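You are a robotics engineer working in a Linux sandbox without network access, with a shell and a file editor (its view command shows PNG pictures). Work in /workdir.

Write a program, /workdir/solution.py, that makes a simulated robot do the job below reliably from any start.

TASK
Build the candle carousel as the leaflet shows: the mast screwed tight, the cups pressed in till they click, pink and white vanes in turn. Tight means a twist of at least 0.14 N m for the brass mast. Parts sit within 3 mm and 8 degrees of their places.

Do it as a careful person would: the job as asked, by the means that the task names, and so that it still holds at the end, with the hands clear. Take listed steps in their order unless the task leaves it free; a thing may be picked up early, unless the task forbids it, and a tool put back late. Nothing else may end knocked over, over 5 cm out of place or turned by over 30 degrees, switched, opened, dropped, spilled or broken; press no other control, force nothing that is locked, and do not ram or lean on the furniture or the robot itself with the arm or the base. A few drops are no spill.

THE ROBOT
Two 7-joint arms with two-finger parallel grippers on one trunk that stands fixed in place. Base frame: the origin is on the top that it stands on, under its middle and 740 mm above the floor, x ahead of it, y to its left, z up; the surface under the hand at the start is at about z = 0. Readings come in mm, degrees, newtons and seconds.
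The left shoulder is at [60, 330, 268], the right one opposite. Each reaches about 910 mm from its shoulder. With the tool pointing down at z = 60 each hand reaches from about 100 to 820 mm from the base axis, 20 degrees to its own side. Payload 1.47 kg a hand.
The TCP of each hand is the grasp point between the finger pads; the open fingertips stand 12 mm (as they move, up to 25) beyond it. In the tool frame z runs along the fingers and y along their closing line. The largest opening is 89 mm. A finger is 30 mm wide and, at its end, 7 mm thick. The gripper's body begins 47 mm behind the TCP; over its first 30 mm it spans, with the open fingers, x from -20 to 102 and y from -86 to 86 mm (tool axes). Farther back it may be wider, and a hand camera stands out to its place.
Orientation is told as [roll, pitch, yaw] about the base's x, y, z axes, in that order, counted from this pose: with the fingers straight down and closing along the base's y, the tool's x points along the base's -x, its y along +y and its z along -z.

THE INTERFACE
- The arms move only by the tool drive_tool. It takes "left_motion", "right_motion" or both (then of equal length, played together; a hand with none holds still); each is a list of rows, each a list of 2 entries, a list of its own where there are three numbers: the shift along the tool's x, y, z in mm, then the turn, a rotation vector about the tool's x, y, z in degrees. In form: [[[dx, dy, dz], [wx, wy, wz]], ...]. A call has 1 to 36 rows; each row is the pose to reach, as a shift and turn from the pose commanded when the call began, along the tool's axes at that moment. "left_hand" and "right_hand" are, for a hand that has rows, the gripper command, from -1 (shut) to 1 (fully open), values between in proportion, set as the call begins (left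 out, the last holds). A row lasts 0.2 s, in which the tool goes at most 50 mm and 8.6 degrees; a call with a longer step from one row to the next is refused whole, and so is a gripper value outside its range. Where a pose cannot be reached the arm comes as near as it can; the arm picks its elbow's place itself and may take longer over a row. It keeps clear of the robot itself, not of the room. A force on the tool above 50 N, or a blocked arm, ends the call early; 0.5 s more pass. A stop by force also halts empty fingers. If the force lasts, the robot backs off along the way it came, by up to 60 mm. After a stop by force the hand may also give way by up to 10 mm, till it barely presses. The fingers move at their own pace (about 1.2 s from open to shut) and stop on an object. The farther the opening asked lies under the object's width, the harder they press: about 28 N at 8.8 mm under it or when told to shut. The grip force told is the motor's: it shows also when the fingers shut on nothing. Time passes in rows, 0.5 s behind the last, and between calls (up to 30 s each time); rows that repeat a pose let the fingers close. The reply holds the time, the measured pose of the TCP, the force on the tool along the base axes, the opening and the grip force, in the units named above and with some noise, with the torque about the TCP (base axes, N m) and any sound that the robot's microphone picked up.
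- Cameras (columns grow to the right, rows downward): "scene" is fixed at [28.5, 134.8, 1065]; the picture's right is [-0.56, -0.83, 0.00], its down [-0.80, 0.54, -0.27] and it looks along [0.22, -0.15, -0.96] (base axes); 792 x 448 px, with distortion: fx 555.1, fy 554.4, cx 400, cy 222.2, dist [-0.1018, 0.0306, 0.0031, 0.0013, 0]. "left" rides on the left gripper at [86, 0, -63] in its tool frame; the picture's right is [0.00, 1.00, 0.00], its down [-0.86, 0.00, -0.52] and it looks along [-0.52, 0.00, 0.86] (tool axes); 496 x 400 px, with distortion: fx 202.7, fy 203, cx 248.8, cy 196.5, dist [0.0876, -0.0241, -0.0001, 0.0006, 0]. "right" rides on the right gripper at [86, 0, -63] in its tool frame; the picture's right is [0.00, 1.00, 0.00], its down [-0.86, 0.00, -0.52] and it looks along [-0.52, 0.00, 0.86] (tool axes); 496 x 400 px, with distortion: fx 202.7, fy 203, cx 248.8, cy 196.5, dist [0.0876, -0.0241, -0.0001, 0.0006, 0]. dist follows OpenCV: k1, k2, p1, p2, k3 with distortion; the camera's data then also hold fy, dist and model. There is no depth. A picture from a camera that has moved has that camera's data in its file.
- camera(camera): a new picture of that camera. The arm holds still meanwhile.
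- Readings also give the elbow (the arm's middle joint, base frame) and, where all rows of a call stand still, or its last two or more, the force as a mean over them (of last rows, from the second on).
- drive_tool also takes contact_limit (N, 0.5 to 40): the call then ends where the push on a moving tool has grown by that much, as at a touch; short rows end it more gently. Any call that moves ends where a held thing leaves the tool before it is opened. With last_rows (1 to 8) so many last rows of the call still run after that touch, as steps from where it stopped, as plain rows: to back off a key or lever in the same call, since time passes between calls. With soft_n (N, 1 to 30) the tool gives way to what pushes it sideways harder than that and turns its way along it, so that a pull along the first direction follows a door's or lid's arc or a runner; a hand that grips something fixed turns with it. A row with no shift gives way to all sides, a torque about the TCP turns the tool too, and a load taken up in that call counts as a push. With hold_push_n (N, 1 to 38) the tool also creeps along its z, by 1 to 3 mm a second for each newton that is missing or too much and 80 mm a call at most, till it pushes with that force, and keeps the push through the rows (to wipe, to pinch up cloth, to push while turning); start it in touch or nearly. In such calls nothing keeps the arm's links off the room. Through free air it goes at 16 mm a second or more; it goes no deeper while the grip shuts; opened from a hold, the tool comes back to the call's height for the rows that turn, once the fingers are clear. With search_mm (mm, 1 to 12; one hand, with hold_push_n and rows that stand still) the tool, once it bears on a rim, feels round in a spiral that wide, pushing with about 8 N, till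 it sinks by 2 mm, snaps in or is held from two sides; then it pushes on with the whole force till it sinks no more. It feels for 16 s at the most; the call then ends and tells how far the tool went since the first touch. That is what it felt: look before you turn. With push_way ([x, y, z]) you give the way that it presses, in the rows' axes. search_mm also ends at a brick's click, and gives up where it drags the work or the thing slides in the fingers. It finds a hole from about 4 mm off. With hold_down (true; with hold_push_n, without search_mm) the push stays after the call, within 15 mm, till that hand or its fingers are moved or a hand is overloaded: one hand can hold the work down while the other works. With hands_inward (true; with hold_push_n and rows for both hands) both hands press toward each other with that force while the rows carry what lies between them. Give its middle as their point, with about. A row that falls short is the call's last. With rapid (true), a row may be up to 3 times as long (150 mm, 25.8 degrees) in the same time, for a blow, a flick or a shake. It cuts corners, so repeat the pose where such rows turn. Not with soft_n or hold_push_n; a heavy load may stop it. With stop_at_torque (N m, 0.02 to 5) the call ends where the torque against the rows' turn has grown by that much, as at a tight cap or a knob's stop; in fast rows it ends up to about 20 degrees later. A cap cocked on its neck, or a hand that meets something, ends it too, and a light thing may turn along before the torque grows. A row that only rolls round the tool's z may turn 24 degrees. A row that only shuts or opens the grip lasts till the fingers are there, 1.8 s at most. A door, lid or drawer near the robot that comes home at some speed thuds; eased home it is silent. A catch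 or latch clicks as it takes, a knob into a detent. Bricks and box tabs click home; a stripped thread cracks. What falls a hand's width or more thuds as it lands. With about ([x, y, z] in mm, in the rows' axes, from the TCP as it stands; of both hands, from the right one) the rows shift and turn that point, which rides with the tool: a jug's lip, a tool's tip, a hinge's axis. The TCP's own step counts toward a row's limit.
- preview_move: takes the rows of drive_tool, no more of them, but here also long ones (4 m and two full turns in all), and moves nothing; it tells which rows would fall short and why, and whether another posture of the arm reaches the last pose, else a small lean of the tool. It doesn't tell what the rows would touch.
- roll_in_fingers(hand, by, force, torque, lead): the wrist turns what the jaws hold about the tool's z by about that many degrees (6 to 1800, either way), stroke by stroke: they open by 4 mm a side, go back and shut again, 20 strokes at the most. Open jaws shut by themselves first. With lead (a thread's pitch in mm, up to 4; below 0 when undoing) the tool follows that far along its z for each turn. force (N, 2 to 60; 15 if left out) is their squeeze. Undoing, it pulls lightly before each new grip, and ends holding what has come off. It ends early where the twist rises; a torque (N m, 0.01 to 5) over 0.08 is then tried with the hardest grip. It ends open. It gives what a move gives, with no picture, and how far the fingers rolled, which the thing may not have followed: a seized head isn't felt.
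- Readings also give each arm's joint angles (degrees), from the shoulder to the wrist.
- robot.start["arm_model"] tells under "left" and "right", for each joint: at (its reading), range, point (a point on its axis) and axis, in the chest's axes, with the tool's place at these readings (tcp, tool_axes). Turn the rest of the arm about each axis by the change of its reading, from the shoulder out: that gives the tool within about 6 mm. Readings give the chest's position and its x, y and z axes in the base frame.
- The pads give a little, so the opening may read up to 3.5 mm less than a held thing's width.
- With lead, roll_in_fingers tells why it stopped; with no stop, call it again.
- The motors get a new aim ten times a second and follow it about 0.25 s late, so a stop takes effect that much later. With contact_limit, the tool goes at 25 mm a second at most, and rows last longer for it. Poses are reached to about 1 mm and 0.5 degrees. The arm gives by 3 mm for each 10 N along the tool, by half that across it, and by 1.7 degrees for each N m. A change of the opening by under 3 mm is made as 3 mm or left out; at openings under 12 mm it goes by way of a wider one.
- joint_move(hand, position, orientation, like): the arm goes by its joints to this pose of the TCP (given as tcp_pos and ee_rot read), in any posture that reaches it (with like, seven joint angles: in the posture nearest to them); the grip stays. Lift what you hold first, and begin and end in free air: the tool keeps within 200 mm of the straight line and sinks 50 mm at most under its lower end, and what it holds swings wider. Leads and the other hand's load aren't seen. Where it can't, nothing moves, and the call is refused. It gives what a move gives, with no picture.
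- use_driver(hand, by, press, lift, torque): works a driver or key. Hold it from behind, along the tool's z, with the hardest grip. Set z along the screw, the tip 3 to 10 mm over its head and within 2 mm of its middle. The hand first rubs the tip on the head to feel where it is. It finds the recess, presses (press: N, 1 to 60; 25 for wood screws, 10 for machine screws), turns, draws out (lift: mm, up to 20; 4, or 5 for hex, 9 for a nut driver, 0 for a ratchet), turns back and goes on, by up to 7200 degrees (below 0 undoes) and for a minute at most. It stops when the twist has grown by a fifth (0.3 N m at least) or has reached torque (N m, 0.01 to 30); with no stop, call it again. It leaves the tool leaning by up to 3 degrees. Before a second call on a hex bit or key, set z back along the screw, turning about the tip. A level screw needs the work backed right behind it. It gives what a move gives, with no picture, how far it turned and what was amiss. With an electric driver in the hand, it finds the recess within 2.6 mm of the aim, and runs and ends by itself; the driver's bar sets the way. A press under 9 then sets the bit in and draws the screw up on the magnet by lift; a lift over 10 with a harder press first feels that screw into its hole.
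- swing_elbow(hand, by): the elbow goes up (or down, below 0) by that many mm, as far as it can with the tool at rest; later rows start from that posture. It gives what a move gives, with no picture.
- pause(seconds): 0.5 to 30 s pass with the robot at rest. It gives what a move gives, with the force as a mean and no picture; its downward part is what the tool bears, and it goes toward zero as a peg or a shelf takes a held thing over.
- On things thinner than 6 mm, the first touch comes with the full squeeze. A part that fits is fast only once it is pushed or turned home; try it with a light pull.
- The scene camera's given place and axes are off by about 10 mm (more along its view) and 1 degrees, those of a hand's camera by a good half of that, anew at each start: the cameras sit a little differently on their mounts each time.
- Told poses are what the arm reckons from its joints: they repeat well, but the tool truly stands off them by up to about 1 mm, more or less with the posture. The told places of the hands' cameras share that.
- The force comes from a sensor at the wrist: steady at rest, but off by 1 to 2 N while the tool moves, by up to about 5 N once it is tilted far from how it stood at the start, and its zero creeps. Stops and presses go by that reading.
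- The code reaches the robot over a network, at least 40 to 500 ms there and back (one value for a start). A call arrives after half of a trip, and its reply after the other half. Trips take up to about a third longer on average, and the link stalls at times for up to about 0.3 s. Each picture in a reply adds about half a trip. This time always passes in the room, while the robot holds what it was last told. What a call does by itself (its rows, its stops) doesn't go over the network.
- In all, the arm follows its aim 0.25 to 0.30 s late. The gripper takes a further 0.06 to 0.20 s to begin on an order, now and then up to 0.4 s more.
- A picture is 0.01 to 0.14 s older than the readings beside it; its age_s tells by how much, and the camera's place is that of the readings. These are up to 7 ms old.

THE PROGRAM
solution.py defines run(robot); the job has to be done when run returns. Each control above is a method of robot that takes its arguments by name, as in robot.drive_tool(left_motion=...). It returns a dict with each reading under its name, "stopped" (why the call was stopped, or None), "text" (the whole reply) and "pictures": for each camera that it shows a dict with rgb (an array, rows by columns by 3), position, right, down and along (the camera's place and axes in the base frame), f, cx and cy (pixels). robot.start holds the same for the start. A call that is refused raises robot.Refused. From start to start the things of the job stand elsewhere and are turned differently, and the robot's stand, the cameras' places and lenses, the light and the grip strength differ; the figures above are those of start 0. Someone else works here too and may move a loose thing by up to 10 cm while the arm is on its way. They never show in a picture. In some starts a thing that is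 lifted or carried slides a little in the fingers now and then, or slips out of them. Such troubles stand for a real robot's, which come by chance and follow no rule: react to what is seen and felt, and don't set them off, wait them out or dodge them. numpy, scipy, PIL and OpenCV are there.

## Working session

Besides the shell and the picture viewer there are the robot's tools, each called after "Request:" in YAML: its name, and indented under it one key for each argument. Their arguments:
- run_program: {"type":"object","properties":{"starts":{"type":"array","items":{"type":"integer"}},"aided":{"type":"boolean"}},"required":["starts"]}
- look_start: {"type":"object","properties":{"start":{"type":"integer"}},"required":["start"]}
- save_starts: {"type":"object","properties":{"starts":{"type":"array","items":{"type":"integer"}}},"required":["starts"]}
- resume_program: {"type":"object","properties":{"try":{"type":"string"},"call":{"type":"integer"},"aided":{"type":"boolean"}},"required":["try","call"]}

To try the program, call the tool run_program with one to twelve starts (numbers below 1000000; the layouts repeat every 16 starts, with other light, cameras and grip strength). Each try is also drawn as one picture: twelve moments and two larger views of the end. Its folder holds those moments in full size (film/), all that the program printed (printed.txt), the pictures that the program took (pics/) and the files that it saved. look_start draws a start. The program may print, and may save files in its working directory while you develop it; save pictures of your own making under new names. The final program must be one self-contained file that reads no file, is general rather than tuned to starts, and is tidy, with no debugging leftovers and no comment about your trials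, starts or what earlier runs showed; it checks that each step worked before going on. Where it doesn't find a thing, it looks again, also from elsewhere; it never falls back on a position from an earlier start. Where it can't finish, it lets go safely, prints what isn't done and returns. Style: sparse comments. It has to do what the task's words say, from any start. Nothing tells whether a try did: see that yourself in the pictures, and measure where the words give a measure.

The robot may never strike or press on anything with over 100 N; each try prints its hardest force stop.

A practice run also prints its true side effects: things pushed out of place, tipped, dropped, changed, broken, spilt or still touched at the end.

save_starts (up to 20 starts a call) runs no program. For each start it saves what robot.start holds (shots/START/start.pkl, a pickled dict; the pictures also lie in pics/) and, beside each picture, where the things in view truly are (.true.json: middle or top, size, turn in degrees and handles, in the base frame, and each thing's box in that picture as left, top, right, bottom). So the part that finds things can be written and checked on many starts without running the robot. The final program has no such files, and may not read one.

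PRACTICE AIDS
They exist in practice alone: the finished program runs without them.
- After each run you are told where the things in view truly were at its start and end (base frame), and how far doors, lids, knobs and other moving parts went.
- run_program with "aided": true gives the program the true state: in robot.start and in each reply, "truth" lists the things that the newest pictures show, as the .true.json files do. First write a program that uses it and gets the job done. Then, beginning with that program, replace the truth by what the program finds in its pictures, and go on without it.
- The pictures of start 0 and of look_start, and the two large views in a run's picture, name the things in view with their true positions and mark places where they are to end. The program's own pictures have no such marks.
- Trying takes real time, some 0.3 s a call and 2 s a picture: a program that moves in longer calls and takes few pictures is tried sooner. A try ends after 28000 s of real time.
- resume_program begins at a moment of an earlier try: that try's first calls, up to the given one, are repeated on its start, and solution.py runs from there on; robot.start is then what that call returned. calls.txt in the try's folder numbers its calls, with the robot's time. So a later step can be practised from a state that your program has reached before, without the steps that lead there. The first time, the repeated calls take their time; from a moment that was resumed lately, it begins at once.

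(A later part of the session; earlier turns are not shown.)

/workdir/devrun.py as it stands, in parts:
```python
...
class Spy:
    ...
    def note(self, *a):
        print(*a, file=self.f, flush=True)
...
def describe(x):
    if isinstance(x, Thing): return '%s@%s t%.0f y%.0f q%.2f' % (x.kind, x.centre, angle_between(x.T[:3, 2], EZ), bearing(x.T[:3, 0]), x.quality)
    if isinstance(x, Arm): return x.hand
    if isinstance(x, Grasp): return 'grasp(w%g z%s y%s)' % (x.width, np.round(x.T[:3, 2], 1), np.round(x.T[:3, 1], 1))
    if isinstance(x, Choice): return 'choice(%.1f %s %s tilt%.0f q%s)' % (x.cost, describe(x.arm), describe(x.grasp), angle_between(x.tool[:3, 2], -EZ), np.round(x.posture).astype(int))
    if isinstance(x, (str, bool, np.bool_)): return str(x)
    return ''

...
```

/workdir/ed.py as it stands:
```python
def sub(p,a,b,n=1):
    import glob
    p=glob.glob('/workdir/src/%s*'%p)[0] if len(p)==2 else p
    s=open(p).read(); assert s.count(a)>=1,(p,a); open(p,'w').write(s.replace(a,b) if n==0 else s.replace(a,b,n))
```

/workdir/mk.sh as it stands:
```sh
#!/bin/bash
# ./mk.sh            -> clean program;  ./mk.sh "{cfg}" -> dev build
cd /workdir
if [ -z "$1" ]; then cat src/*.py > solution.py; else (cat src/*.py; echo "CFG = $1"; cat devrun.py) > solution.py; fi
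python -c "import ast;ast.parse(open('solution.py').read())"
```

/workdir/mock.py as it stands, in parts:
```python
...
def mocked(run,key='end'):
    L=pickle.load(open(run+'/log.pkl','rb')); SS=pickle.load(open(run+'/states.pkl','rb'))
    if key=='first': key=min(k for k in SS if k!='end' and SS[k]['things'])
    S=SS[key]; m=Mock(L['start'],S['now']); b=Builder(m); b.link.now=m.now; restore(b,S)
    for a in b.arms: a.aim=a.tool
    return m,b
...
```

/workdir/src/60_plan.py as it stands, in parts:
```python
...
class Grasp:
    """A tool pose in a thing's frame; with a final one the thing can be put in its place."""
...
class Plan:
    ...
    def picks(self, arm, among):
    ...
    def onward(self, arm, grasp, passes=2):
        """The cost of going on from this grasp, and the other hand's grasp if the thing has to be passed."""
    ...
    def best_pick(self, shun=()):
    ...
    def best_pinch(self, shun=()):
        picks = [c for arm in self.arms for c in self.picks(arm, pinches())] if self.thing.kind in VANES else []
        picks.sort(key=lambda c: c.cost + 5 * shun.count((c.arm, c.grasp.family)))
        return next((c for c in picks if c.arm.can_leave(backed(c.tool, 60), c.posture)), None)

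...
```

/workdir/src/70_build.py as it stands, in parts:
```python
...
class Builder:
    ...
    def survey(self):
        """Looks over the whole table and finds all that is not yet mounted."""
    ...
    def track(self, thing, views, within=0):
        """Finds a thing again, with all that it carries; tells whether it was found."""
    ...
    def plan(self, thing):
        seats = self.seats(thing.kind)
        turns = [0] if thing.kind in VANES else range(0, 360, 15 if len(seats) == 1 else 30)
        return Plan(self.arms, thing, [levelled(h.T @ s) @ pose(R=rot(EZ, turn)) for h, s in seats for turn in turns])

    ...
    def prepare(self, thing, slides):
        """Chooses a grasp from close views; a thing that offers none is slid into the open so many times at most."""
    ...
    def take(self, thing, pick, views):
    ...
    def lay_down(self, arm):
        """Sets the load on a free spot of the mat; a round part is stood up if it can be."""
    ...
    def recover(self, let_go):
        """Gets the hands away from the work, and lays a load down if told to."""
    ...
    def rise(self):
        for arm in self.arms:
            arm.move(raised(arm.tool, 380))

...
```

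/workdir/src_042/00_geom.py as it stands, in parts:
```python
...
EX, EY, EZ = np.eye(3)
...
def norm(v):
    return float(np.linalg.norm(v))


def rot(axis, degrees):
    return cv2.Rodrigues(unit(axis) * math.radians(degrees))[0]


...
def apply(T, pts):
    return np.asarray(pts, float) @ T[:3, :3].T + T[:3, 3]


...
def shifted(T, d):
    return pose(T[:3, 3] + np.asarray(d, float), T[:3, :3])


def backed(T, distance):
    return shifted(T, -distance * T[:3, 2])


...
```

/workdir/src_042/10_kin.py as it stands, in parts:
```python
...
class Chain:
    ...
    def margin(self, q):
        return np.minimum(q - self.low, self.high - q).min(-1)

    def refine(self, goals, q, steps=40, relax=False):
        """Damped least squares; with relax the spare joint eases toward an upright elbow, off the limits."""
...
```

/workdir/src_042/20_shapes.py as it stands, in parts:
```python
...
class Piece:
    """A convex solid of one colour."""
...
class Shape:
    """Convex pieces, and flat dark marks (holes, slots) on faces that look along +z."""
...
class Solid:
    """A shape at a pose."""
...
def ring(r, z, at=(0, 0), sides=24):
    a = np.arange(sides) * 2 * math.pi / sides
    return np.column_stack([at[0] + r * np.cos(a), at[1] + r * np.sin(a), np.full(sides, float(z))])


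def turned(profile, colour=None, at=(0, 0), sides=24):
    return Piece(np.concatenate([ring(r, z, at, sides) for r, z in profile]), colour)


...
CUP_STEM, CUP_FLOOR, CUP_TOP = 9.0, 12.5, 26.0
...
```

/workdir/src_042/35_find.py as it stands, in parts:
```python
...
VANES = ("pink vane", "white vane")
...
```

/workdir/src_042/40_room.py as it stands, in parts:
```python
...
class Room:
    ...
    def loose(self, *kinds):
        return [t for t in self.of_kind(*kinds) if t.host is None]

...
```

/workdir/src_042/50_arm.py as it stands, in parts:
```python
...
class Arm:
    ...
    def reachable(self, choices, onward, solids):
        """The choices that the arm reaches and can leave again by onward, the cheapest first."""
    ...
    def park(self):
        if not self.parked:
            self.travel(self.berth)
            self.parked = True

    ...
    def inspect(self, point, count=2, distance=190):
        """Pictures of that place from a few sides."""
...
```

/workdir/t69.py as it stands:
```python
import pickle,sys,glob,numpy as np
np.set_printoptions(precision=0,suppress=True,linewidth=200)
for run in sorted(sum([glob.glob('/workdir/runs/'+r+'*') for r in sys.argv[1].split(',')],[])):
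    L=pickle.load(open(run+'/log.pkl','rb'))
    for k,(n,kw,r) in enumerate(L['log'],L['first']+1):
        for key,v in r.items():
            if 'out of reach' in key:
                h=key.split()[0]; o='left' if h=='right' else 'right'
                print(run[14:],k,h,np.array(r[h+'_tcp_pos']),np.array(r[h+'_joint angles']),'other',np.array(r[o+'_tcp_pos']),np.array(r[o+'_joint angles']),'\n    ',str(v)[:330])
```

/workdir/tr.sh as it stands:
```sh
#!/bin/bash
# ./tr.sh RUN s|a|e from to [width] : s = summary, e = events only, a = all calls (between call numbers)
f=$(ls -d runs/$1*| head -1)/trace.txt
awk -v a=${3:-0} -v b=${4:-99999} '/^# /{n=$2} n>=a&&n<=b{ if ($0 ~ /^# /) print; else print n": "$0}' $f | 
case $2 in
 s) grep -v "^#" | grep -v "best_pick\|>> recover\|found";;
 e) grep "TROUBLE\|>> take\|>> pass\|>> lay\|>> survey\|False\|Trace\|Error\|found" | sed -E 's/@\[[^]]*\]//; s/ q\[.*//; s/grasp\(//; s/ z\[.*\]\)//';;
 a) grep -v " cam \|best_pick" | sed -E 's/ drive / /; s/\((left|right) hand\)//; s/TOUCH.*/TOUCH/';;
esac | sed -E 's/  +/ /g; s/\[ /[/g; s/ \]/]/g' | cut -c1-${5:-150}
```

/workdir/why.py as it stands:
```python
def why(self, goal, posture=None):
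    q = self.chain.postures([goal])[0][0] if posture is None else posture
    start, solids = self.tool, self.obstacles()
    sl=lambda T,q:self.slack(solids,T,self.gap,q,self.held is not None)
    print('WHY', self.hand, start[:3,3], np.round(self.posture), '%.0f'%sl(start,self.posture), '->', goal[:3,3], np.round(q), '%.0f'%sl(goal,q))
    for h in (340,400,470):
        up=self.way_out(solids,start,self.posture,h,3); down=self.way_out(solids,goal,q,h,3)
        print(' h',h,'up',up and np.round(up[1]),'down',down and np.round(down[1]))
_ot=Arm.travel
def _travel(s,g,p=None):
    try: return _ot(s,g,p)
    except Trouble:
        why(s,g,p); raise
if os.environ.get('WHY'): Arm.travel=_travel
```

```bash
cd /workdir; cat > p15.py <<'E'
from ed import sub
sub('10', '''        self.points = apply(chest''', '''        self.low[3] = 26  # the robot takes a straighter elbow for stretched
        self.points = apply(chest''')
sub('10', '''        upright = np.array([0, 0, 1.0, 0, 0.1, 0, 0])
''', '''        upright = np.array([0, 0, 1.0, 0, 0.1, 0, 0])
        low, high = np.minimum(self.low + 1, q), np.maximum(self.high - 1, q)
''')
sub('10', '''q = np.clip(q + np.degrees(move), self.low + 1, self.high - 1)''', '''q = np.clip(q + np.degrees(move), low, high)''')
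sub('50', '''        self.column = Solid(Shape([turned([(82, 0), (82, 330)])]), foot)
        self.girth = Solid(Shape([turned([(82, 90), (130, 170), (130, 330)])]), foot)''',
'''        plinth = [ring(66, z, (x, 0), 48) for x in (-28, 17) for z in (0, 65)] + [ring(64, 112)]
        self.column = Solid(Shape([Piece(np.concatenate(plinth)), turned([(62, 110), (82, 180), (82, 330)])]), foot)
        self.girth = Solid(Shape([turned([(84, 0), (84, 95)]), turned([(82, 90), (130, 170), (130, 330)])]), foot)''')
sub('50', '''+ [self.column, self.girth] + links''', '''+ [self.girth] + links''')
sub('50', '''    def reachable(self, choices, onward, solids):
        """The choices that the arm reaches and can leave again by onward, the cheapest first."""''', '''    def reachable(self, choices, solids, *exits):
        """The choices that the arm reaches and can leave again by each exit, the cheapest first."""''')
sub('50', '''        if found:
            before = np.array([c.posture for c in found])
            after, ok = self.chain.refine(np.array([onward(c.tool) for c in found]), before, steps=12)
            ok &= (np.abs(after - before).max(1) < 50) & (np.minimum(self.chain.margin(before), self.chain.margin(after)) > 5)
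            found = sorted(itertools.compress(found, ok), key=lambda c: c.cost)
''', '''        for leave in exits:
            if found:
                before = np.array([c.posture for c in found])
                after, ok = self.chain.refine(np.array([leave(c.tool) for c in found]), before, steps=12)
                ok &= (np.abs(after - before).max(1) < 50) & (np.minimum(self.chain.margin(before), self.chain.margin(after)) > 5)
                found = sorted(itertools.compress(found, ok), key=lambda c: c.cost)
''')
sub('50', '''self.reachable(choices, lambda T: shifted(T, 60 * EZ), solids)''', '''self.reachable(choices, solids, lambda T: shifted(T, 60 * EZ))''')
sub('60', '''arm.reachable(choices, lambda T: shifted(backed(T, 60), 80 * EZ), others)''', '''arm.reachable(choices, others, lambda T: backed(T, 60), lambda T: shifted(backed(T, 60), 80 * EZ))''')
sub('60', '''next(arm.reachable(choices, lambda T: shifted(T, (fitting.entry + 60) * EZ), solids), None)''', '''next(arm.reachable(choices, solids, lambda T: backed(T, 60), lambda T: shifted(T, (fitting.entry + 60) * EZ)), None)''')
sub('60', '''arm.reachable(found, lambda T: backed(T, 80), others)''', '''arm.reachable(found, others, lambda T: backed(T, 80))''')
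sub('60', '''arm.reachable(choices, lambda T: backed(T, 110), solids)''', '''arm.reachable(choices, solids, lambda T: backed(T, 110))''')
sub('70', '''arm.reachable(choices, lambda T: shifted(T, 100 * EZ), solids)''', '''arm.reachable(choices, solids, lambda T: shifted(T, 100 * EZ))''')
sub('70', '''arm.reachable(found, lambda T: backed(T, 90), solids)''', '''arm.reachable(found, solids, lambda T: backed(T, 90))''')
sub('50', '''            near = way and np.abs(way[1][-1] - q).max() < leeway
''', '''            spare = min(*self.chain.margin(np.array([self.posture, q])), 24) - 6
            near = way and np.abs(way[1][-1] - q).max() < leeway and self.chain.margin(way[1]).min() > spare
''')
sub('50', '''            up = height > 330 and next(filter(None, ups), None)
''', '''            up = height > 330 and next(filter(None, ups), ([], self.posture))
''')
sub('60', '''@functools.lru_cache(maxsize=None)
def pinches():
    """Grasps across a vane that only serve to carry it into the open; the pads may roll it till they meet on its blade."""
    pts, found''', '''def cup_pinches():
    """The rim between the very fingertips."""
    turns = [rot(EZ, yaw) @ rot(EY, 64) for yaw in range(0, 360, 6)]
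    return [Grasp(CUP_TOP * EZ, R[:, 1], -R[:, 2], 19.4, 10, aside=-2).rough(17) for R in turns]


def vane_pinches():
    """Across the blade or the block; the pads may roll the vane till they meet on its blade."""
    pts, found''')
sub('60', '''                found.append(Grasp(point, side * closing, R[:, 2], high[1] - low[1], 10 + max(max(sides) + 2 - tips, 0), family=family))
                found[-1].width, family = 2, found[-1].family
    return found
''', '''                cost = 10 + max(max(sides) + 2 - tips, 0)
                found.append(Grasp(point, side * closing, R[:, 2], high[1] - low[1], cost, family=family).rough(2))
                family = found[-1].family
    return found


@functools.lru_cache(maxsize=None)
def pinches(kind):
    """Rough grasps that only serve to carry a thing out of a tight place."""
    return vane_pinches() if kind in VANES else cup_pinches() if kind == "cup" else []
''')
sub('60', '''    def narrowed(self):''', '''    def rough(self, width):
        """Marks that the thing may shift as the fingers shut, down to that width."""
        self.width = width
        return self

    def narrowed(self):''')
sub('60', '''self.picks(arm, pinches())] if self.thing.kind in VANES else []''', '''self.picks(arm, pinches(self.thing.kind))]''')
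E
python p15.py; grep -n "reachable(" src/*.py | wc -l; cat > t70.py <<'E'
exec(open('mock.py').read().split("if __name__")[0])
np.set_printoptions(precision=1)
m,b=mocked('runs/045_start12',856); arm=b.arms[0]; arm.barred.append(shifted(arm.tool,[11,-24,-16])); t0=time.time(); arm.park(); print('parked',arm.posture,m.swings,time.time()-t0)
m,b=mocked('runs/045_start13',375); t=b.room.loose('cup')[0]; print(describe(t)); P=b.plan(t); print(P.best_pick()); p=P.best_pinch(); print(p and describe(p))
E
python t70.py
```

```text
8
parked [-29.2  -9.4 -18.   94.8  -2.9  94.1 -37.3] 0 0.35001254081726074
cup@[ 45.7 406.3  11.7] t0 y-16 q0.61
Choice(cost=np.float64(25.405613772812355), tool=array([[  0. ,   1. ,  -0. ,  45.9],
       [  0.8,  -0. ,  -0.6, 428.3],
       [ -0.6,   0. ,  -0.8,  34.7],
       [  0. ,   0. ,   0. ,   1. ]]), grasp=<__main__.Grasp object at 0x7f6ac4592350>, goal=None, arm=<__main__.Arm object at 0x7f6ac79b1590>, posture=array([-93.6, -14.3,   0. , 171.6,  -2.8,  58.6,  -1.9]))
choice(19.2 left grasp(w17 z[ 0.2 -0.9 -0.4] y[-1.  -0.2  0. ]) tilt64 q[-20  40 -61 149  24  83 149])
```

```bash
cd /workdir; cat > e1.py <<'E'
b.rise(); b.survey()
for k in range(6):
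    try:
        if b.room.stale: b.survey()
        t=min(b.room.loose('cup'),key=lambda t:norm(t.centre-[45,405,13])); spy.note('RESULT cups',[describe(u) for u in b.room.loose('cup')])
        pick,views=b.prepare(t,3)
        spy.note('RESULT',describe(t),pick and describe(pick),pick and pick.grasp.span)
        if pick:
            b.shun.append((pick.arm, pick.grasp.family))
            b.take(t,pick,views); spy.note('RESULT held gap',pick.arm.gap)
            b.lay_down(pick.arm); v=pick.arm.inspect(t.centre); spy.note('RESULT found',b.track(t,v,90),describe(t))
            break
    except Trouble as e:
        spy.note('RESULT trouble',e); b.recover(False)
E
./mk.sh "{'exp':'e1.py'}"
```

```text
(no output)
```

Request:
run_program:
  starts: [13,29]
  aided: true

```text
start 13: the program ran to its end; ended at 182 s after 93 calls; force stops 0; side effects: none; picture: runs/048_start13/film.png
truly, at the start (base frame, mm): carousel base middle [275.0, 117.0, 17.0], turned 90.0 degrees; toadstool deck middle [402.0, 374.0, 28.0], turned -98.0 degrees; red chime candle middle [304.0, 410.0, 39.0], turned -98.0 degrees; red chime candle middle [298.0, 370.0, 39.0], turned -98.0 degrees; red chime candle middle [293.0, 330.0, 39.0], turned -98.0 degrees; red chime candle middle [287.0, 291.0, 39.0], turned -98.0 degrees; rotor hub middle [196.0, -154.0, 46.0], turned -103.0 degrees; pink vane middle [419.0, -15.0, 24.0], turned 10.0 degrees; white vane middle [248.0, -36.0, 24.0], turned 101.0 degrees; pink vane middle [105.0, -19.0, 8.0], turned 165.0 degrees; white vane middle [404.0, -150.0, 24.0], turned 1.0 degrees; pink vane middle [308.0, -212.0, 16.0], turned -126.0 degrees; white vane middle [502.0, -203.0, 8.0], turned -14.0 degrees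; brass mast middle [396.0, 286.0, 92.0], turned -98.0 degrees; brass candle cup middle [228.0, 533.0, 13.0], turned -143.0 degrees; brass candle cup middle [100.0, 132.0, 13.0], turned 117.0 degrees
truly, at the end (base frame, mm): carousel base middle [275.0, 117.0, 17.0], turned 90.0 degrees; toadstool deck middle [402.0, 374.0, 28.0], turned -98.0 degrees; red chime candle middle [304.0, 410.0, 39.0], turned -98.0 degrees; red chime candle middle [298.0, 370.0, 39.0], turned -98.0 degrees; red chime candle middle [293.0, 330.0, 39.0], turned -98.0 degrees; red chime candle middle [287.0, 291.0, 39.0], turned -98.0 degrees; rotor hub middle [196.0, -154.0, 46.0], turned -103.0 degrees; pink vane middle [419.0, -15.0, 24.0], turned 10.0 degrees; white vane middle [248.0, -36.0, 24.0], turned 101.0 degrees; pink vane middle [105.0, -19.0, 8.0], turned 165.0 degrees; white vane middle [404.0, -150.0, 24.0], turned 1.0 degrees; pink vane middle [308.0, -212.0, 16.0], turned -126.0 degrees; white vane middle [502.0, -203.0, 8.0], turned -14.0 degrees; brass mast middle [396.0, 286.0, 92.0], turned -98.0 degrees; brass candle cup middle [440.0, 85.0, 13.0], turned 166.0 degrees; brass candle cup middle [228.0, 533.0, 13.0], turned -143.0 degrees
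calls 93 pics 24 cpu 42 left 19

start 29: the program ran to its end; ended at 165 s after 79 calls; force stops 0; side effects: none; picture: runs/048_start29/film.png
truly, at the start (base frame, mm): carousel base middle [275.0, 117.0, 17.0], turned 90.0 degrees; toadstool deck middle [402.0, 374.0, 28.0], turned -98.0 degrees; red chime candle middle [304.0, 410.0, 39.0], turned -98.0 degrees; red chime candle middle [298.0, 370.0, 39.0], turned -98.0 degrees; red chime candle middle [293.0, 330.0, 39.0], turned -98.0 degrees; red chime candle middle [287.0, 291.0, 39.0], turned -98.0 degrees; rotor hub middle [196.0, -154.0, 46.0], turned -103.0 degrees; pink vane middle [419.0, -15.0, 24.0], turned 10.0 degrees; white vane middle [248.0, -36.0, 24.0], turned 101.0 degrees; pink vane middle [105.0, -19.0, 8.0], turned 165.0 degrees; white vane middle [404.0, -150.0, 24.0], turned 1.0 degrees; pink vane middle [308.0, -212.0, 16.0], turned -126.0 degrees; white vane middle [502.0, -203.0, 8.0], turned -14.0 degrees; brass mast middle [396.0, 286.0, 92.0], turned -98.0 degrees; brass candle cup middle [45.0, 406.0, 13.0], turned 2.0 degrees; brass candle cup middle [100.0, 132.0, 13.0], turned 117.0 degrees
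truly, at the end (base frame, mm): carousel base middle [275.0, 117.0, 17.0], turned 90.0 degrees; toadstool deck middle [402.0, 374.0, 28.0], turned -98.0 degrees; red chime candle middle [304.0, 410.0, 39.0], turned -98.0 degrees; red chime candle middle [298.0, 370.0, 39.0], turned -98.0 degrees; red chime candle middle [293.0, 330.0, 39.0], turned -98.0 degrees; red chime candle middle [287.0, 291.0, 39.0], turned -98.0 degrees; rotor hub middle [196.0, -154.0, 46.0], turned -103.0 degrees; pink vane middle [419.0, -15.0, 24.0], turned 10.0 degrees; white vane middle [248.0, -36.0, 24.0], turned 101.0 degrees; pink vane middle [105.0, -19.0, 8.0], turned 165.0 degrees; white vane middle [404.0, -150.0, 24.0], turned 1.0 degrees; pink vane middle [308.0, -212.0, 16.0], turned -126.0 degrees; white vane middle [502.0, -203.0, 8.0], turned -14.0 degrees; brass mast middle [396.0, 286.0, 92.0], turned -98.0 degrees; brass candle cup middle [410.0, 87.0, 13.0], turned -165.0 degrees; brass candle cup middle [100.0, 132.0, 13.0], turned 117.0 degrees
calls 79 pics 18 cpu 40 left 19
```

```bash
cd /workdir; for s in 13 29; do ./tr.sh 048_start$s s 0 999 230 | grep -v "in_place\|track base" | head -40; done; python t69.py 048
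```

```text
2: >> survey
64: RESULT cups ['cup@[101.3 131.8 13.7] t0 y5 q0.62', 'cup@[113.5 191. 12.3] t0 y-10 q0.62', 'cup@[229.1 532.9 12.2] t0 y-0 q0.60', 'cup@[45.2 405.2 13.2] t0 y17 q0.71']
68: track cup@[45.1 405.3 13.4] t0 y17 q0.70 True TRUE [-0.1 0.7 -0.4] t0 y2
68: RESULT cup@[45.1 405.3 13.4] t0 y17 q0.70 choice(24.3 left grasp(w19.4 z[-0.2 -0.6 -0.8] y[1. -0.3 -0.]) tilt36 q[-95 -15 0 172 -2 59 -2]) 19.4
68: >> take cup@[45.1 405.3 13.4] t0 y17 q0.70 choice(24.3 left grasp(w19.4 z[-0.2 -0.6 -0.8] y[1. -0.3 -0.]) tilt36 q[-95 -15 0 172 -2 59 -2]) 
71: track cup@[45.1 405.2 13.4] t0 y17 q0.69 True TRUE [-0.1 0.8 -0.4] t0 y2
79: grip [0.4 -0.1 -1.] [-0. -0. 0.] chg 0.3/0.0 q0.51 TRUE [-0.2 2.3 -0.2] t4 y2
79: RESULT held gap 19.1
79: >> lay_down left
93: track cup@[440.8 84.3 13.3] t0 y180 q0.81 True TRUE [-0.8 0.7 -0.3] t0 y166
2: >> survey
48: RESULT cups ['cup@[100.6 132.4 14.3] t0 y7 q0.73', 'cup@[113. 191.6 13.9] t0 y10 q0.67', 'cup@[228.5 533.3 13.1] t0 y-1 q0.65', 'cup@[45.3 406.5 12.8] t0 y-12 q0.58']
54: track cup@[45.8 406.2 12.7] t0 y-12 q0.73 True TRUE [-0.8 -0.2 0.3] t0 y2
54: RESULT cup@[45.8 406.2 12.7] t0 y-12 q0.73 choice(24.3 left grasp(w19.4 z[0.2 -0.6 -0.8] y[1. 0.3 -0.]) tilt36 q[-96 -15 0 172 -2 59 -1]) 19.4
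54: >> take cup@[45.8 406.2 12.7] t0 y-12 q0.73 choice(24.3 left grasp(w19.4 z[0.2 -0.6 -0.8] y[1. 0.3 -0.]) tilt36 q[-96 -15 0 172 -2 59 -1]) 
57: track cup@[45.9 406. 12.6] t0 y-12 q0.75 True TRUE [-0.9 -0. 0.4] t0 y2
65: grip [0.1 -0.5 0.4] [0. -0.3 -0.] chg 0.5/0.0 q0.51 TRUE [-0.1 -0.1 0.7] t2 y3
65: RESULT held gap 19.2
65: >> lay_down left
79: track cup@[410.3 87.1 13.2] t0 y180 q0.79 True TRUE [-0.3 -0.1 -0.2] t0 y-165
```

```bash
cd /workdir && ls && wc -l src/*.py && cat mk.sh && ./mk.sh "{}" && python3 -c "import ast;ast.parse(open('solution.py').read())" && tail -30 solution.py
```

```text
ba_test.py
cal.pkl
cal.py
colstat.py
dev.py
devrun.py
e1.py
e2.py
ed.py
exp.py
exp_common.py
fs.py
known.pkl
mk.sh
mock.py
mont.py
moves.pkl
off.py
p1.py
p10.py
p11.py
p12.py
p13.py
p14.py
p15.py
p2.py
p3.py
p4.py
p5.py
p6.py
p7.py
p8.py
p9.py
pics
prof.out
rect.py
runs
shapefit.py
shots
show.py
sk.sh
solution.py
src
src_037
src_039
src_042
start0
t1.py
t10.py
t11.py
t12.py
t13.py
t14.py
t15.py
t16.py
t17.py
t18.py
t19.py
t2.py
t20.py
t21.py
t22.py
t23.py
t24.py
t3.py
t30.py
t31.py
t32.py
t33.py
t34.py
t35.py
t36.py
t37.py
t4.py
t40.py
t41.py
t42.py
t43.py
t44.py
t45.py
t46.py
t47.py
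t48.py
t49.py
t5.py
t50.py
t51.py
t52.py
t53.py
t54.py
t55.py
t56.py
t57.py
t58.py
t59.py
t6.py
t60.py
t61.py
t62.py
t63.py
t64.py
t65.py
t66.py
t67.py
t68.py
t69.py
t7.py
t70.py
t8.py
t9.py
tab.py
tr.sh
v
why.py
   125 src/00_geom.py
    96 src/10_kin.py
   180 src/20_shapes.py
   303 src/30_vision.py
   198 src/35_find.py
    83 src/40_room.py
   379 src/50_arm.py
   273 src/60_plan.py
   605 src/70_build.py
  2242 total
#!/bin/bash
# ./mk.sh            -> clean program;  ./mk.sh "{cfg}" -> dev build
cd /workdir
if [ -z "$1" ]; then cat src/*.py > solution.py; else (cat src/*.py; echo "CFG = $1"; cat devrun.py) > solution.py; fi
python -c "import ast;ast.parse(open('solution.py').read())"
        r = snk(self, arm, level, feel); off = inv(self._g()) @ arm.held.T
        spy.note('   sink', arm.held.kind, 'aim', a[:2], 'at', apply(off, tip) - tip, 'IN' if r else 'miss', 'cam', np.round((inv(self._g()) @ arm.tool)[:2, 0])); return r
    Builder.insert, Builder.sink = insert, sink
    global in_place
    plain = in_place
    def in_place(kind, off):
        if norm(off[:3, 3]) < 6: spy.note('   in_place', kind, off[:3, 3], rotvec(off[:3, :3]), plain(kind, off))
        return plain(kind, off)
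    return states

def run(robot):
    spy = Spy(robot); states = watch(spy)
    if 'try' in CFG: spy.start = pickle.load(open('/workdir/runs/%s/log.pkl' % CFG['try'], 'rb'))['start']
    b = Builder(spy)
    b.link.now = robot.start
    for a in b.arms: a.aim = a.tool
    try:
        if 'try' in CFG:
            restore(b, pickle.load(open('/workdir/runs/%s/states.pkl' % CFG['try'], 'rb'))[CFG['call']])
            b.rise = lambda: None
        exec(open('/workdir/' + CFG['exp']).read(), {**globals(), 'b': b, 'spy': spy}) if 'exp' in CFG else b.build()
    except KeyboardInterrupt:
        pass
    except Exception:
        spy.note(traceback.format_exc()); print(traceback.format_exc()[-500:])
    finally:
        states['end'] = state_of(b)
        start = {**spy.start, 'pictures': {h: p for h, p in spy.start['pictures'].items() if h != 'scene'}}
        pickle.dump({'start': start, 'log': spy.log, 'first': CFG.get('call', 0)}, open('log.pkl', 'wb')); pickle.dump(states, open('states.pkl', 'wb'))
        print('calls', spy.n, 'pics', spy.pics, 'cpu %.0f' % time.process_time(), 'left', len(b.steps_left()))
```

Request:
run_program:
  starts: [28,45,16,17]
  aided: true

```text
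start 28: the program ran to its end; ended at 1962 s after 1086 calls; force stops 0; side effects: none; picture: runs/049_start28/film.png
truly, at the start (base frame, mm): carousel base middle [381.0, -48.0, 17.0], turned -105.0 degrees; toadstool deck middle [254.0, 329.0, 16.0], turned -50.0 degrees; red chime candle middle [331.0, 237.0, 39.0], turned -90.0 degrees; red chime candle middle [331.0, 197.0, 39.0], turned -90.0 degrees; red chime candle middle [331.0, 157.0, 39.0], turned -90.0 degrees; red chime candle middle [331.0, 117.0, 39.0], turned -90.0 degrees; rotor hub middle [263.0, -354.0, 46.0], turned -110.0 degrees; pink vane middle [442.0, -219.0, 35.0], turned 51.0 degrees; white vane middle [384.0, -150.0, 15.0], turned 1.0 degrees; pink vane middle [435.0, -438.0, 12.0], turned -98.0 degrees; white vane middle [182.0, -195.0, 16.0], turned 142.0 degrees; pink vane middle [333.0, -251.0, 24.0], turned 25.0 degrees; white vane middle [551.0, -329.0, 8.0], turned 42.0 degrees; brass mast middle [439.0, 127.0, 92.0], turned -90.0 degrees; brass candle cup middle [88.0, 189.0, 13.0], turned -180.0 degrees; brass candle cup middle [183.0, 128.0, 13.0], turned 67.0 degrees
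truly, at the end (base frame, mm): carousel base middle [379.0, -51.0, 17.0], turned -129.0 degrees; toadstool deck middle [378.0, -51.0, 68.0], turned -115.0 degrees; red chime candle middle [321.0, -57.0, 62.0], turned 95.0 degrees; red chime candle middle [385.0, -109.0, 62.0], turned 6.0 degrees; red chime candle middle [436.0, -45.0, 62.0], turned 6.0 degrees; rotor hub middle [379.0, -51.0, 192.0], turned 81.0 degrees; pink vane middle [370.0, -111.0, 204.0], turned -99.0 degrees; white vane middle [390.0, 9.0, 202.0], turned 81.0 degrees; pink vane middle [436.0, -30.0, 202.0], turned 21.0 degrees; white vane middle [427.0, -89.0, 202.0], turned -39.0 degrees; pink vane middle [333.0, -13.0, 204.0], turned 141.0 degrees; white vane middle [323.0, -73.0, 205.0], turned -159.0 degrees; brass mast middle [379.0, -51.0, 102.0], turned 132.0 degrees; brass candle cup middle [385.0, -109.0, 26.0], turned -161.0 degrees; brass candle cup middle [373.0, 6.0, 26.0], turned -175.0 degrees; brass candle cup middle [321.0, -57.0, 26.0], turned 177.0 degrees
Setback: the cup left the fingers.
Setback: the left arm fell short.
Setback: the fingers did not close on the white vane.
The carousel is built.
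calls 1086 pics 202 cpu 291 left 0

start 45: the program ran to its end; ended at 1423 s after 746 calls; force stops 0; side effects: none; picture: runs/049_start45/film.png
truly, at the start (base frame, mm): carousel base middle [275.0, 117.0, 17.0], turned 90.0 degrees; toadstool deck middle [402.0, 374.0, 28.0], turned -98.0 degrees; red chime candle middle [304.0, 410.0, 39.0], turned -98.0 degrees; red chime candle middle [298.0, 370.0, 39.0], turned -98.0 degrees; red chime candle middle [293.0, 331.0, 39.0], turned -98.0 degrees; red chime candle middle [287.0, 291.0, 39.0], turned -98.0 degrees; rotor hub middle [196.0, -154.0, 46.0], turned -103.0 degrees; pink vane middle [419.0, -15.0, 24.0], turned 10.0 degrees; white vane middle [248.0, -35.0, 24.0], turned 101.0 degrees; pink vane middle [105.0, -19.0, 8.0], turned 165.0 degrees; white vane middle [404.0, -149.0, 24.0], turned 1.0 degrees; pink vane middle [308.0, -212.0, 16.0], turned -126.0 degrees; white vane middle [502.0, -203.0, 8.0], turned -14.0 degrees; brass mast middle [395.0, 286.0, 92.0], turned -98.0 degrees; brass candle cup middle [228.0, 533.0, 13.0], turned -143.0 degrees; brass candle cup middle [100.0, 132.0, 13.0], turned 117.0 degrees
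truly, at the end (base frame, mm): carousel base middle [275.0, 118.0, 17.0], turned 76.0 degrees; toadstool deck middle [275.0, 117.0, 68.0], turned -178.0 degrees; red chime candle middle [303.0, 410.0, 39.0], turned -98.0 degrees; red chime candle middle [298.0, 370.0, 39.0], turned -98.0 degrees; red chime candle middle [292.0, 330.0, 39.0], turned -98.0 degrees; red chime candle middle [287.0, 291.0, 39.0], turned -98.0 degrees; rotor hub middle [196.0, -154.0, 46.0], turned -103.0 degrees; pink vane middle [419.0, -15.0, 24.0], turned 10.0 degrees; white vane middle [246.0, -31.0, 24.0], turned 100.0 degrees; pink vane middle [105.0, -19.0, 8.0], turned 165.0 degrees; white vane middle [404.0, -149.0, 24.0], turned 1.0 degrees; pink vane middle [308.0, -212.0, 16.0], turned -126.0 degrees; white vane middle [502.0, -203.0, 8.0], turned -14.0 degrees; brass mast middle [275.0, 118.0, 102.0], turned -137.0 degrees; brass candle cup middle [241.0, -80.0, 25.0], turned 152.0 degrees; brass candle cup middle [226.0, 87.0, 26.0], turned 62.0 degrees
Setback: the cup left the fingers.
Setback: no cup is found where it can be taken.
Setback: no cup is found where it can be taken.
Setback: no cup is found where it can be taken.
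Setback: the fingers met something beside the cup.
Setback: no cup is found where it can be taken.
Setback: no cup is found where it can be taken.
Setback: no cup is found where it can be taken.
Not done: mount a cup, mount a candle, mount a candle, mount a candle, mount a candle, mount a hub, mount a pink vane, mount a pink vane, mount a pink vane, mount a white vane, mount a white vane, mount a white vane, look the carousel over.
calls 746 pics 165 cpu 220 left 13

start 16: the program ran to its end; ended at 1751 s after 964 calls; force stops 0; side effects: none; picture: runs/049_start16/film.png
truly, at the start (base frame, mm): carousel base middle [322.0, 78.0, 17.0], turned -104.0 degrees; toadstool deck middle [377.0, 364.0, 28.0], turned -92.0 degrees; red chime candle middle [276.0, 389.0, 39.0], turned -92.0 degrees; red chime candle middle [274.0, 349.0, 39.0], turned -92.0 degrees; red chime candle middle [273.0, 309.0, 39.0], turned -92.0 degrees; red chime candle middle [272.0, 269.0, 39.0], turned -92.0 degrees; rotor hub middle [229.0, -141.0, 46.0], turned -90.0 degrees; pink vane middle [429.0, -81.0, 31.0], turned -90.0 degrees; white vane middle [146.0, -131.0, 8.0], turned 101.0 degrees; pink vane middle [180.0, -35.0, 17.0], turned -72.0 degrees; white vane middle [263.0, -276.0, 15.0], turned -69.0 degrees; pink vane middle [317.0, -192.0, 24.0], turned 138.0 degrees; white vane middle [485.0, -201.0, 8.0], turned -138.0 degrees; brass mast middle [380.0, 276.0, 92.0], turned -92.0 degrees; brass candle cup middle [100.0, 198.0, 13.0], turned -85.0 degrees; brass candle cup middle [142.0, 436.0, 13.0], turned 97.0 degrees
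truly, at the end (base frame, mm): carousel base middle [321.0, 78.0, 17.0], turned -105.0 degrees; toadstool deck middle [321.0, 78.0, 68.0], turned -166.0 degrees; red chime candle middle [293.0, 129.0, 62.0], turned -9.0 degrees; red chime candle middle [372.0, 107.0, 62.0], turned -86.0 degrees; red chime candle middle [271.0, 50.0, 62.0], turned -98.0 degrees; red chime candle middle [350.0, 28.0, 62.0], turned -179.0 degrees; rotor hub middle [322.0, 78.0, 192.0], turned 150.0 degrees; pink vane middle [375.0, 108.0, 202.0], turned 30.0 degrees; white vane middle [270.0, 47.0, 204.0], turned -150.0 degrees; pink vane middle [270.0, 108.0, 205.0], turned 150.0 degrees; white vane middle [375.0, 47.0, 201.0], turned -30.0 degrees; pink vane middle [323.0, 17.0, 202.0], turned -90.0 degrees; white vane middle [322.0, 138.0, 204.0], turned 90.0 degrees; brass mast middle [321.0, 78.0, 102.0], turned 5.0 degrees; brass candle cup middle [271.0, 50.0, 26.0], turned -105.0 degrees; brass candle cup middle [293.0, 129.0, 26.0], turned 101.0 degrees
The carousel is built.
calls 964 pics 172 cpu 205 left 0

start 17: the program ran to its end; ended at 3584 s after 1851 calls; force stops 0; side effects: none; picture: runs/049_start17/film.png
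truly, at the start (base frame, mm): carousel base middle [334.0, 61.0, 17.0], turned -88.0 degrees; toadstool deck middle [378.0, 304.0, 28.0], turned -90.0 degrees; red chime candle middle [276.0, 326.0, 39.0], turned -90.0 degrees; red chime candle middle [276.0, 286.0, 39.0], turned -90.0 degrees; red chime candle middle [276.0, 246.0, 39.0], turned -90.0 degrees; red chime candle middle [276.0, 206.0, 39.0], turned -90.0 degrees; rotor hub middle [89.0, -153.0, 34.0], turned 99.0 degrees; pink vane middle [351.0, -95.0, 19.0], turned 87.0 degrees; white vane middle [182.0, -63.0, 18.0], turned -75.0 degrees; pink vane middle [241.0, -229.0, 24.0], turned 60.0 degrees; white vane middle [178.0, 37.0, 8.0], turned 11.0 degrees; pink vane middle [493.0, -254.0, 8.0], turned -130.0 degrees; white vane middle [327.0, -337.0, 11.0], turned -45.0 degrees; brass mast middle [384.0, 217.0, 92.0], turned -90.0 degrees; brass candle cup middle [220.0, 325.0, 16.0], turned -90.0 degrees; brass candle cup middle [454.0, 76.0, 13.0], turned -39.0 degrees
truly, at the end (base frame, mm): carousel base middle [332.0, 60.0, 17.0], turned -97.0 degrees; toadstool deck middle [332.0, 60.0, 68.0], turned -136.0 degrees; red chime candle middle [368.0, 15.0, 62.0], turned 11.0 degrees; red chime candle middle [287.0, 24.0, 62.0], turned -111.0 degrees; red chime candle middle [297.0, 106.0, 62.0], turned -63.0 degrees; rotor hub middle [333.0, 60.0, 192.0], turned 71.0 degrees; pink vane middle [314.0, 2.0, 202.0], turned -109.0 degrees; white vane middle [273.0, 48.0, 204.0], turned -170.0 degrees; pink vane middle [392.0, 71.0, 202.0], turned 11.0 degrees; white vane middle [352.0, 117.0, 205.0], turned 71.0 degrees; pink vane middle [293.0, 105.0, 205.0], turned 131.0 degrees; white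 vane middle [373.0, 14.0, 201.0], turned -49.0 degrees; brass candle cup middle [296.0, 106.0, 26.0], turned 40.0 degrees; brass candle cup middle [287.0, 24.0, 26.0], turned -41.0 degrees; brass candle cup middle [368.0, 15.0, 26.0], turned -90.0 degrees; tin batch leaflet middle [588.0, -740.0, 133.0], turned -90.0 degrees
Setback: the cup has been moved.
Setback: the left arm fell short.
Setback: the cup left the fingers.
Setback: the cup left the fingers.
Setback: the pink vane left the fingers.
Setback: the carousel is not where it was.
Setback: the carousel is not where it was.
Setback: the pink vane is not seen in its place.
Setback: no pink vane is found where it can be taken.
Setback: no pink vane is found where it can be taken.
Setback: no pink vane is found where it can be taken.
Setback: no pink vane is found where it can be taken.
Setback: no pink vane is found where it can be taken.
Setback: no pink vane is found where it can be taken.
Setback: no pink vane is found where it can be taken.
Not done: mount a pink vane, look the carousel over.
calls 1851 pics 386 cpu 478 left 2
```

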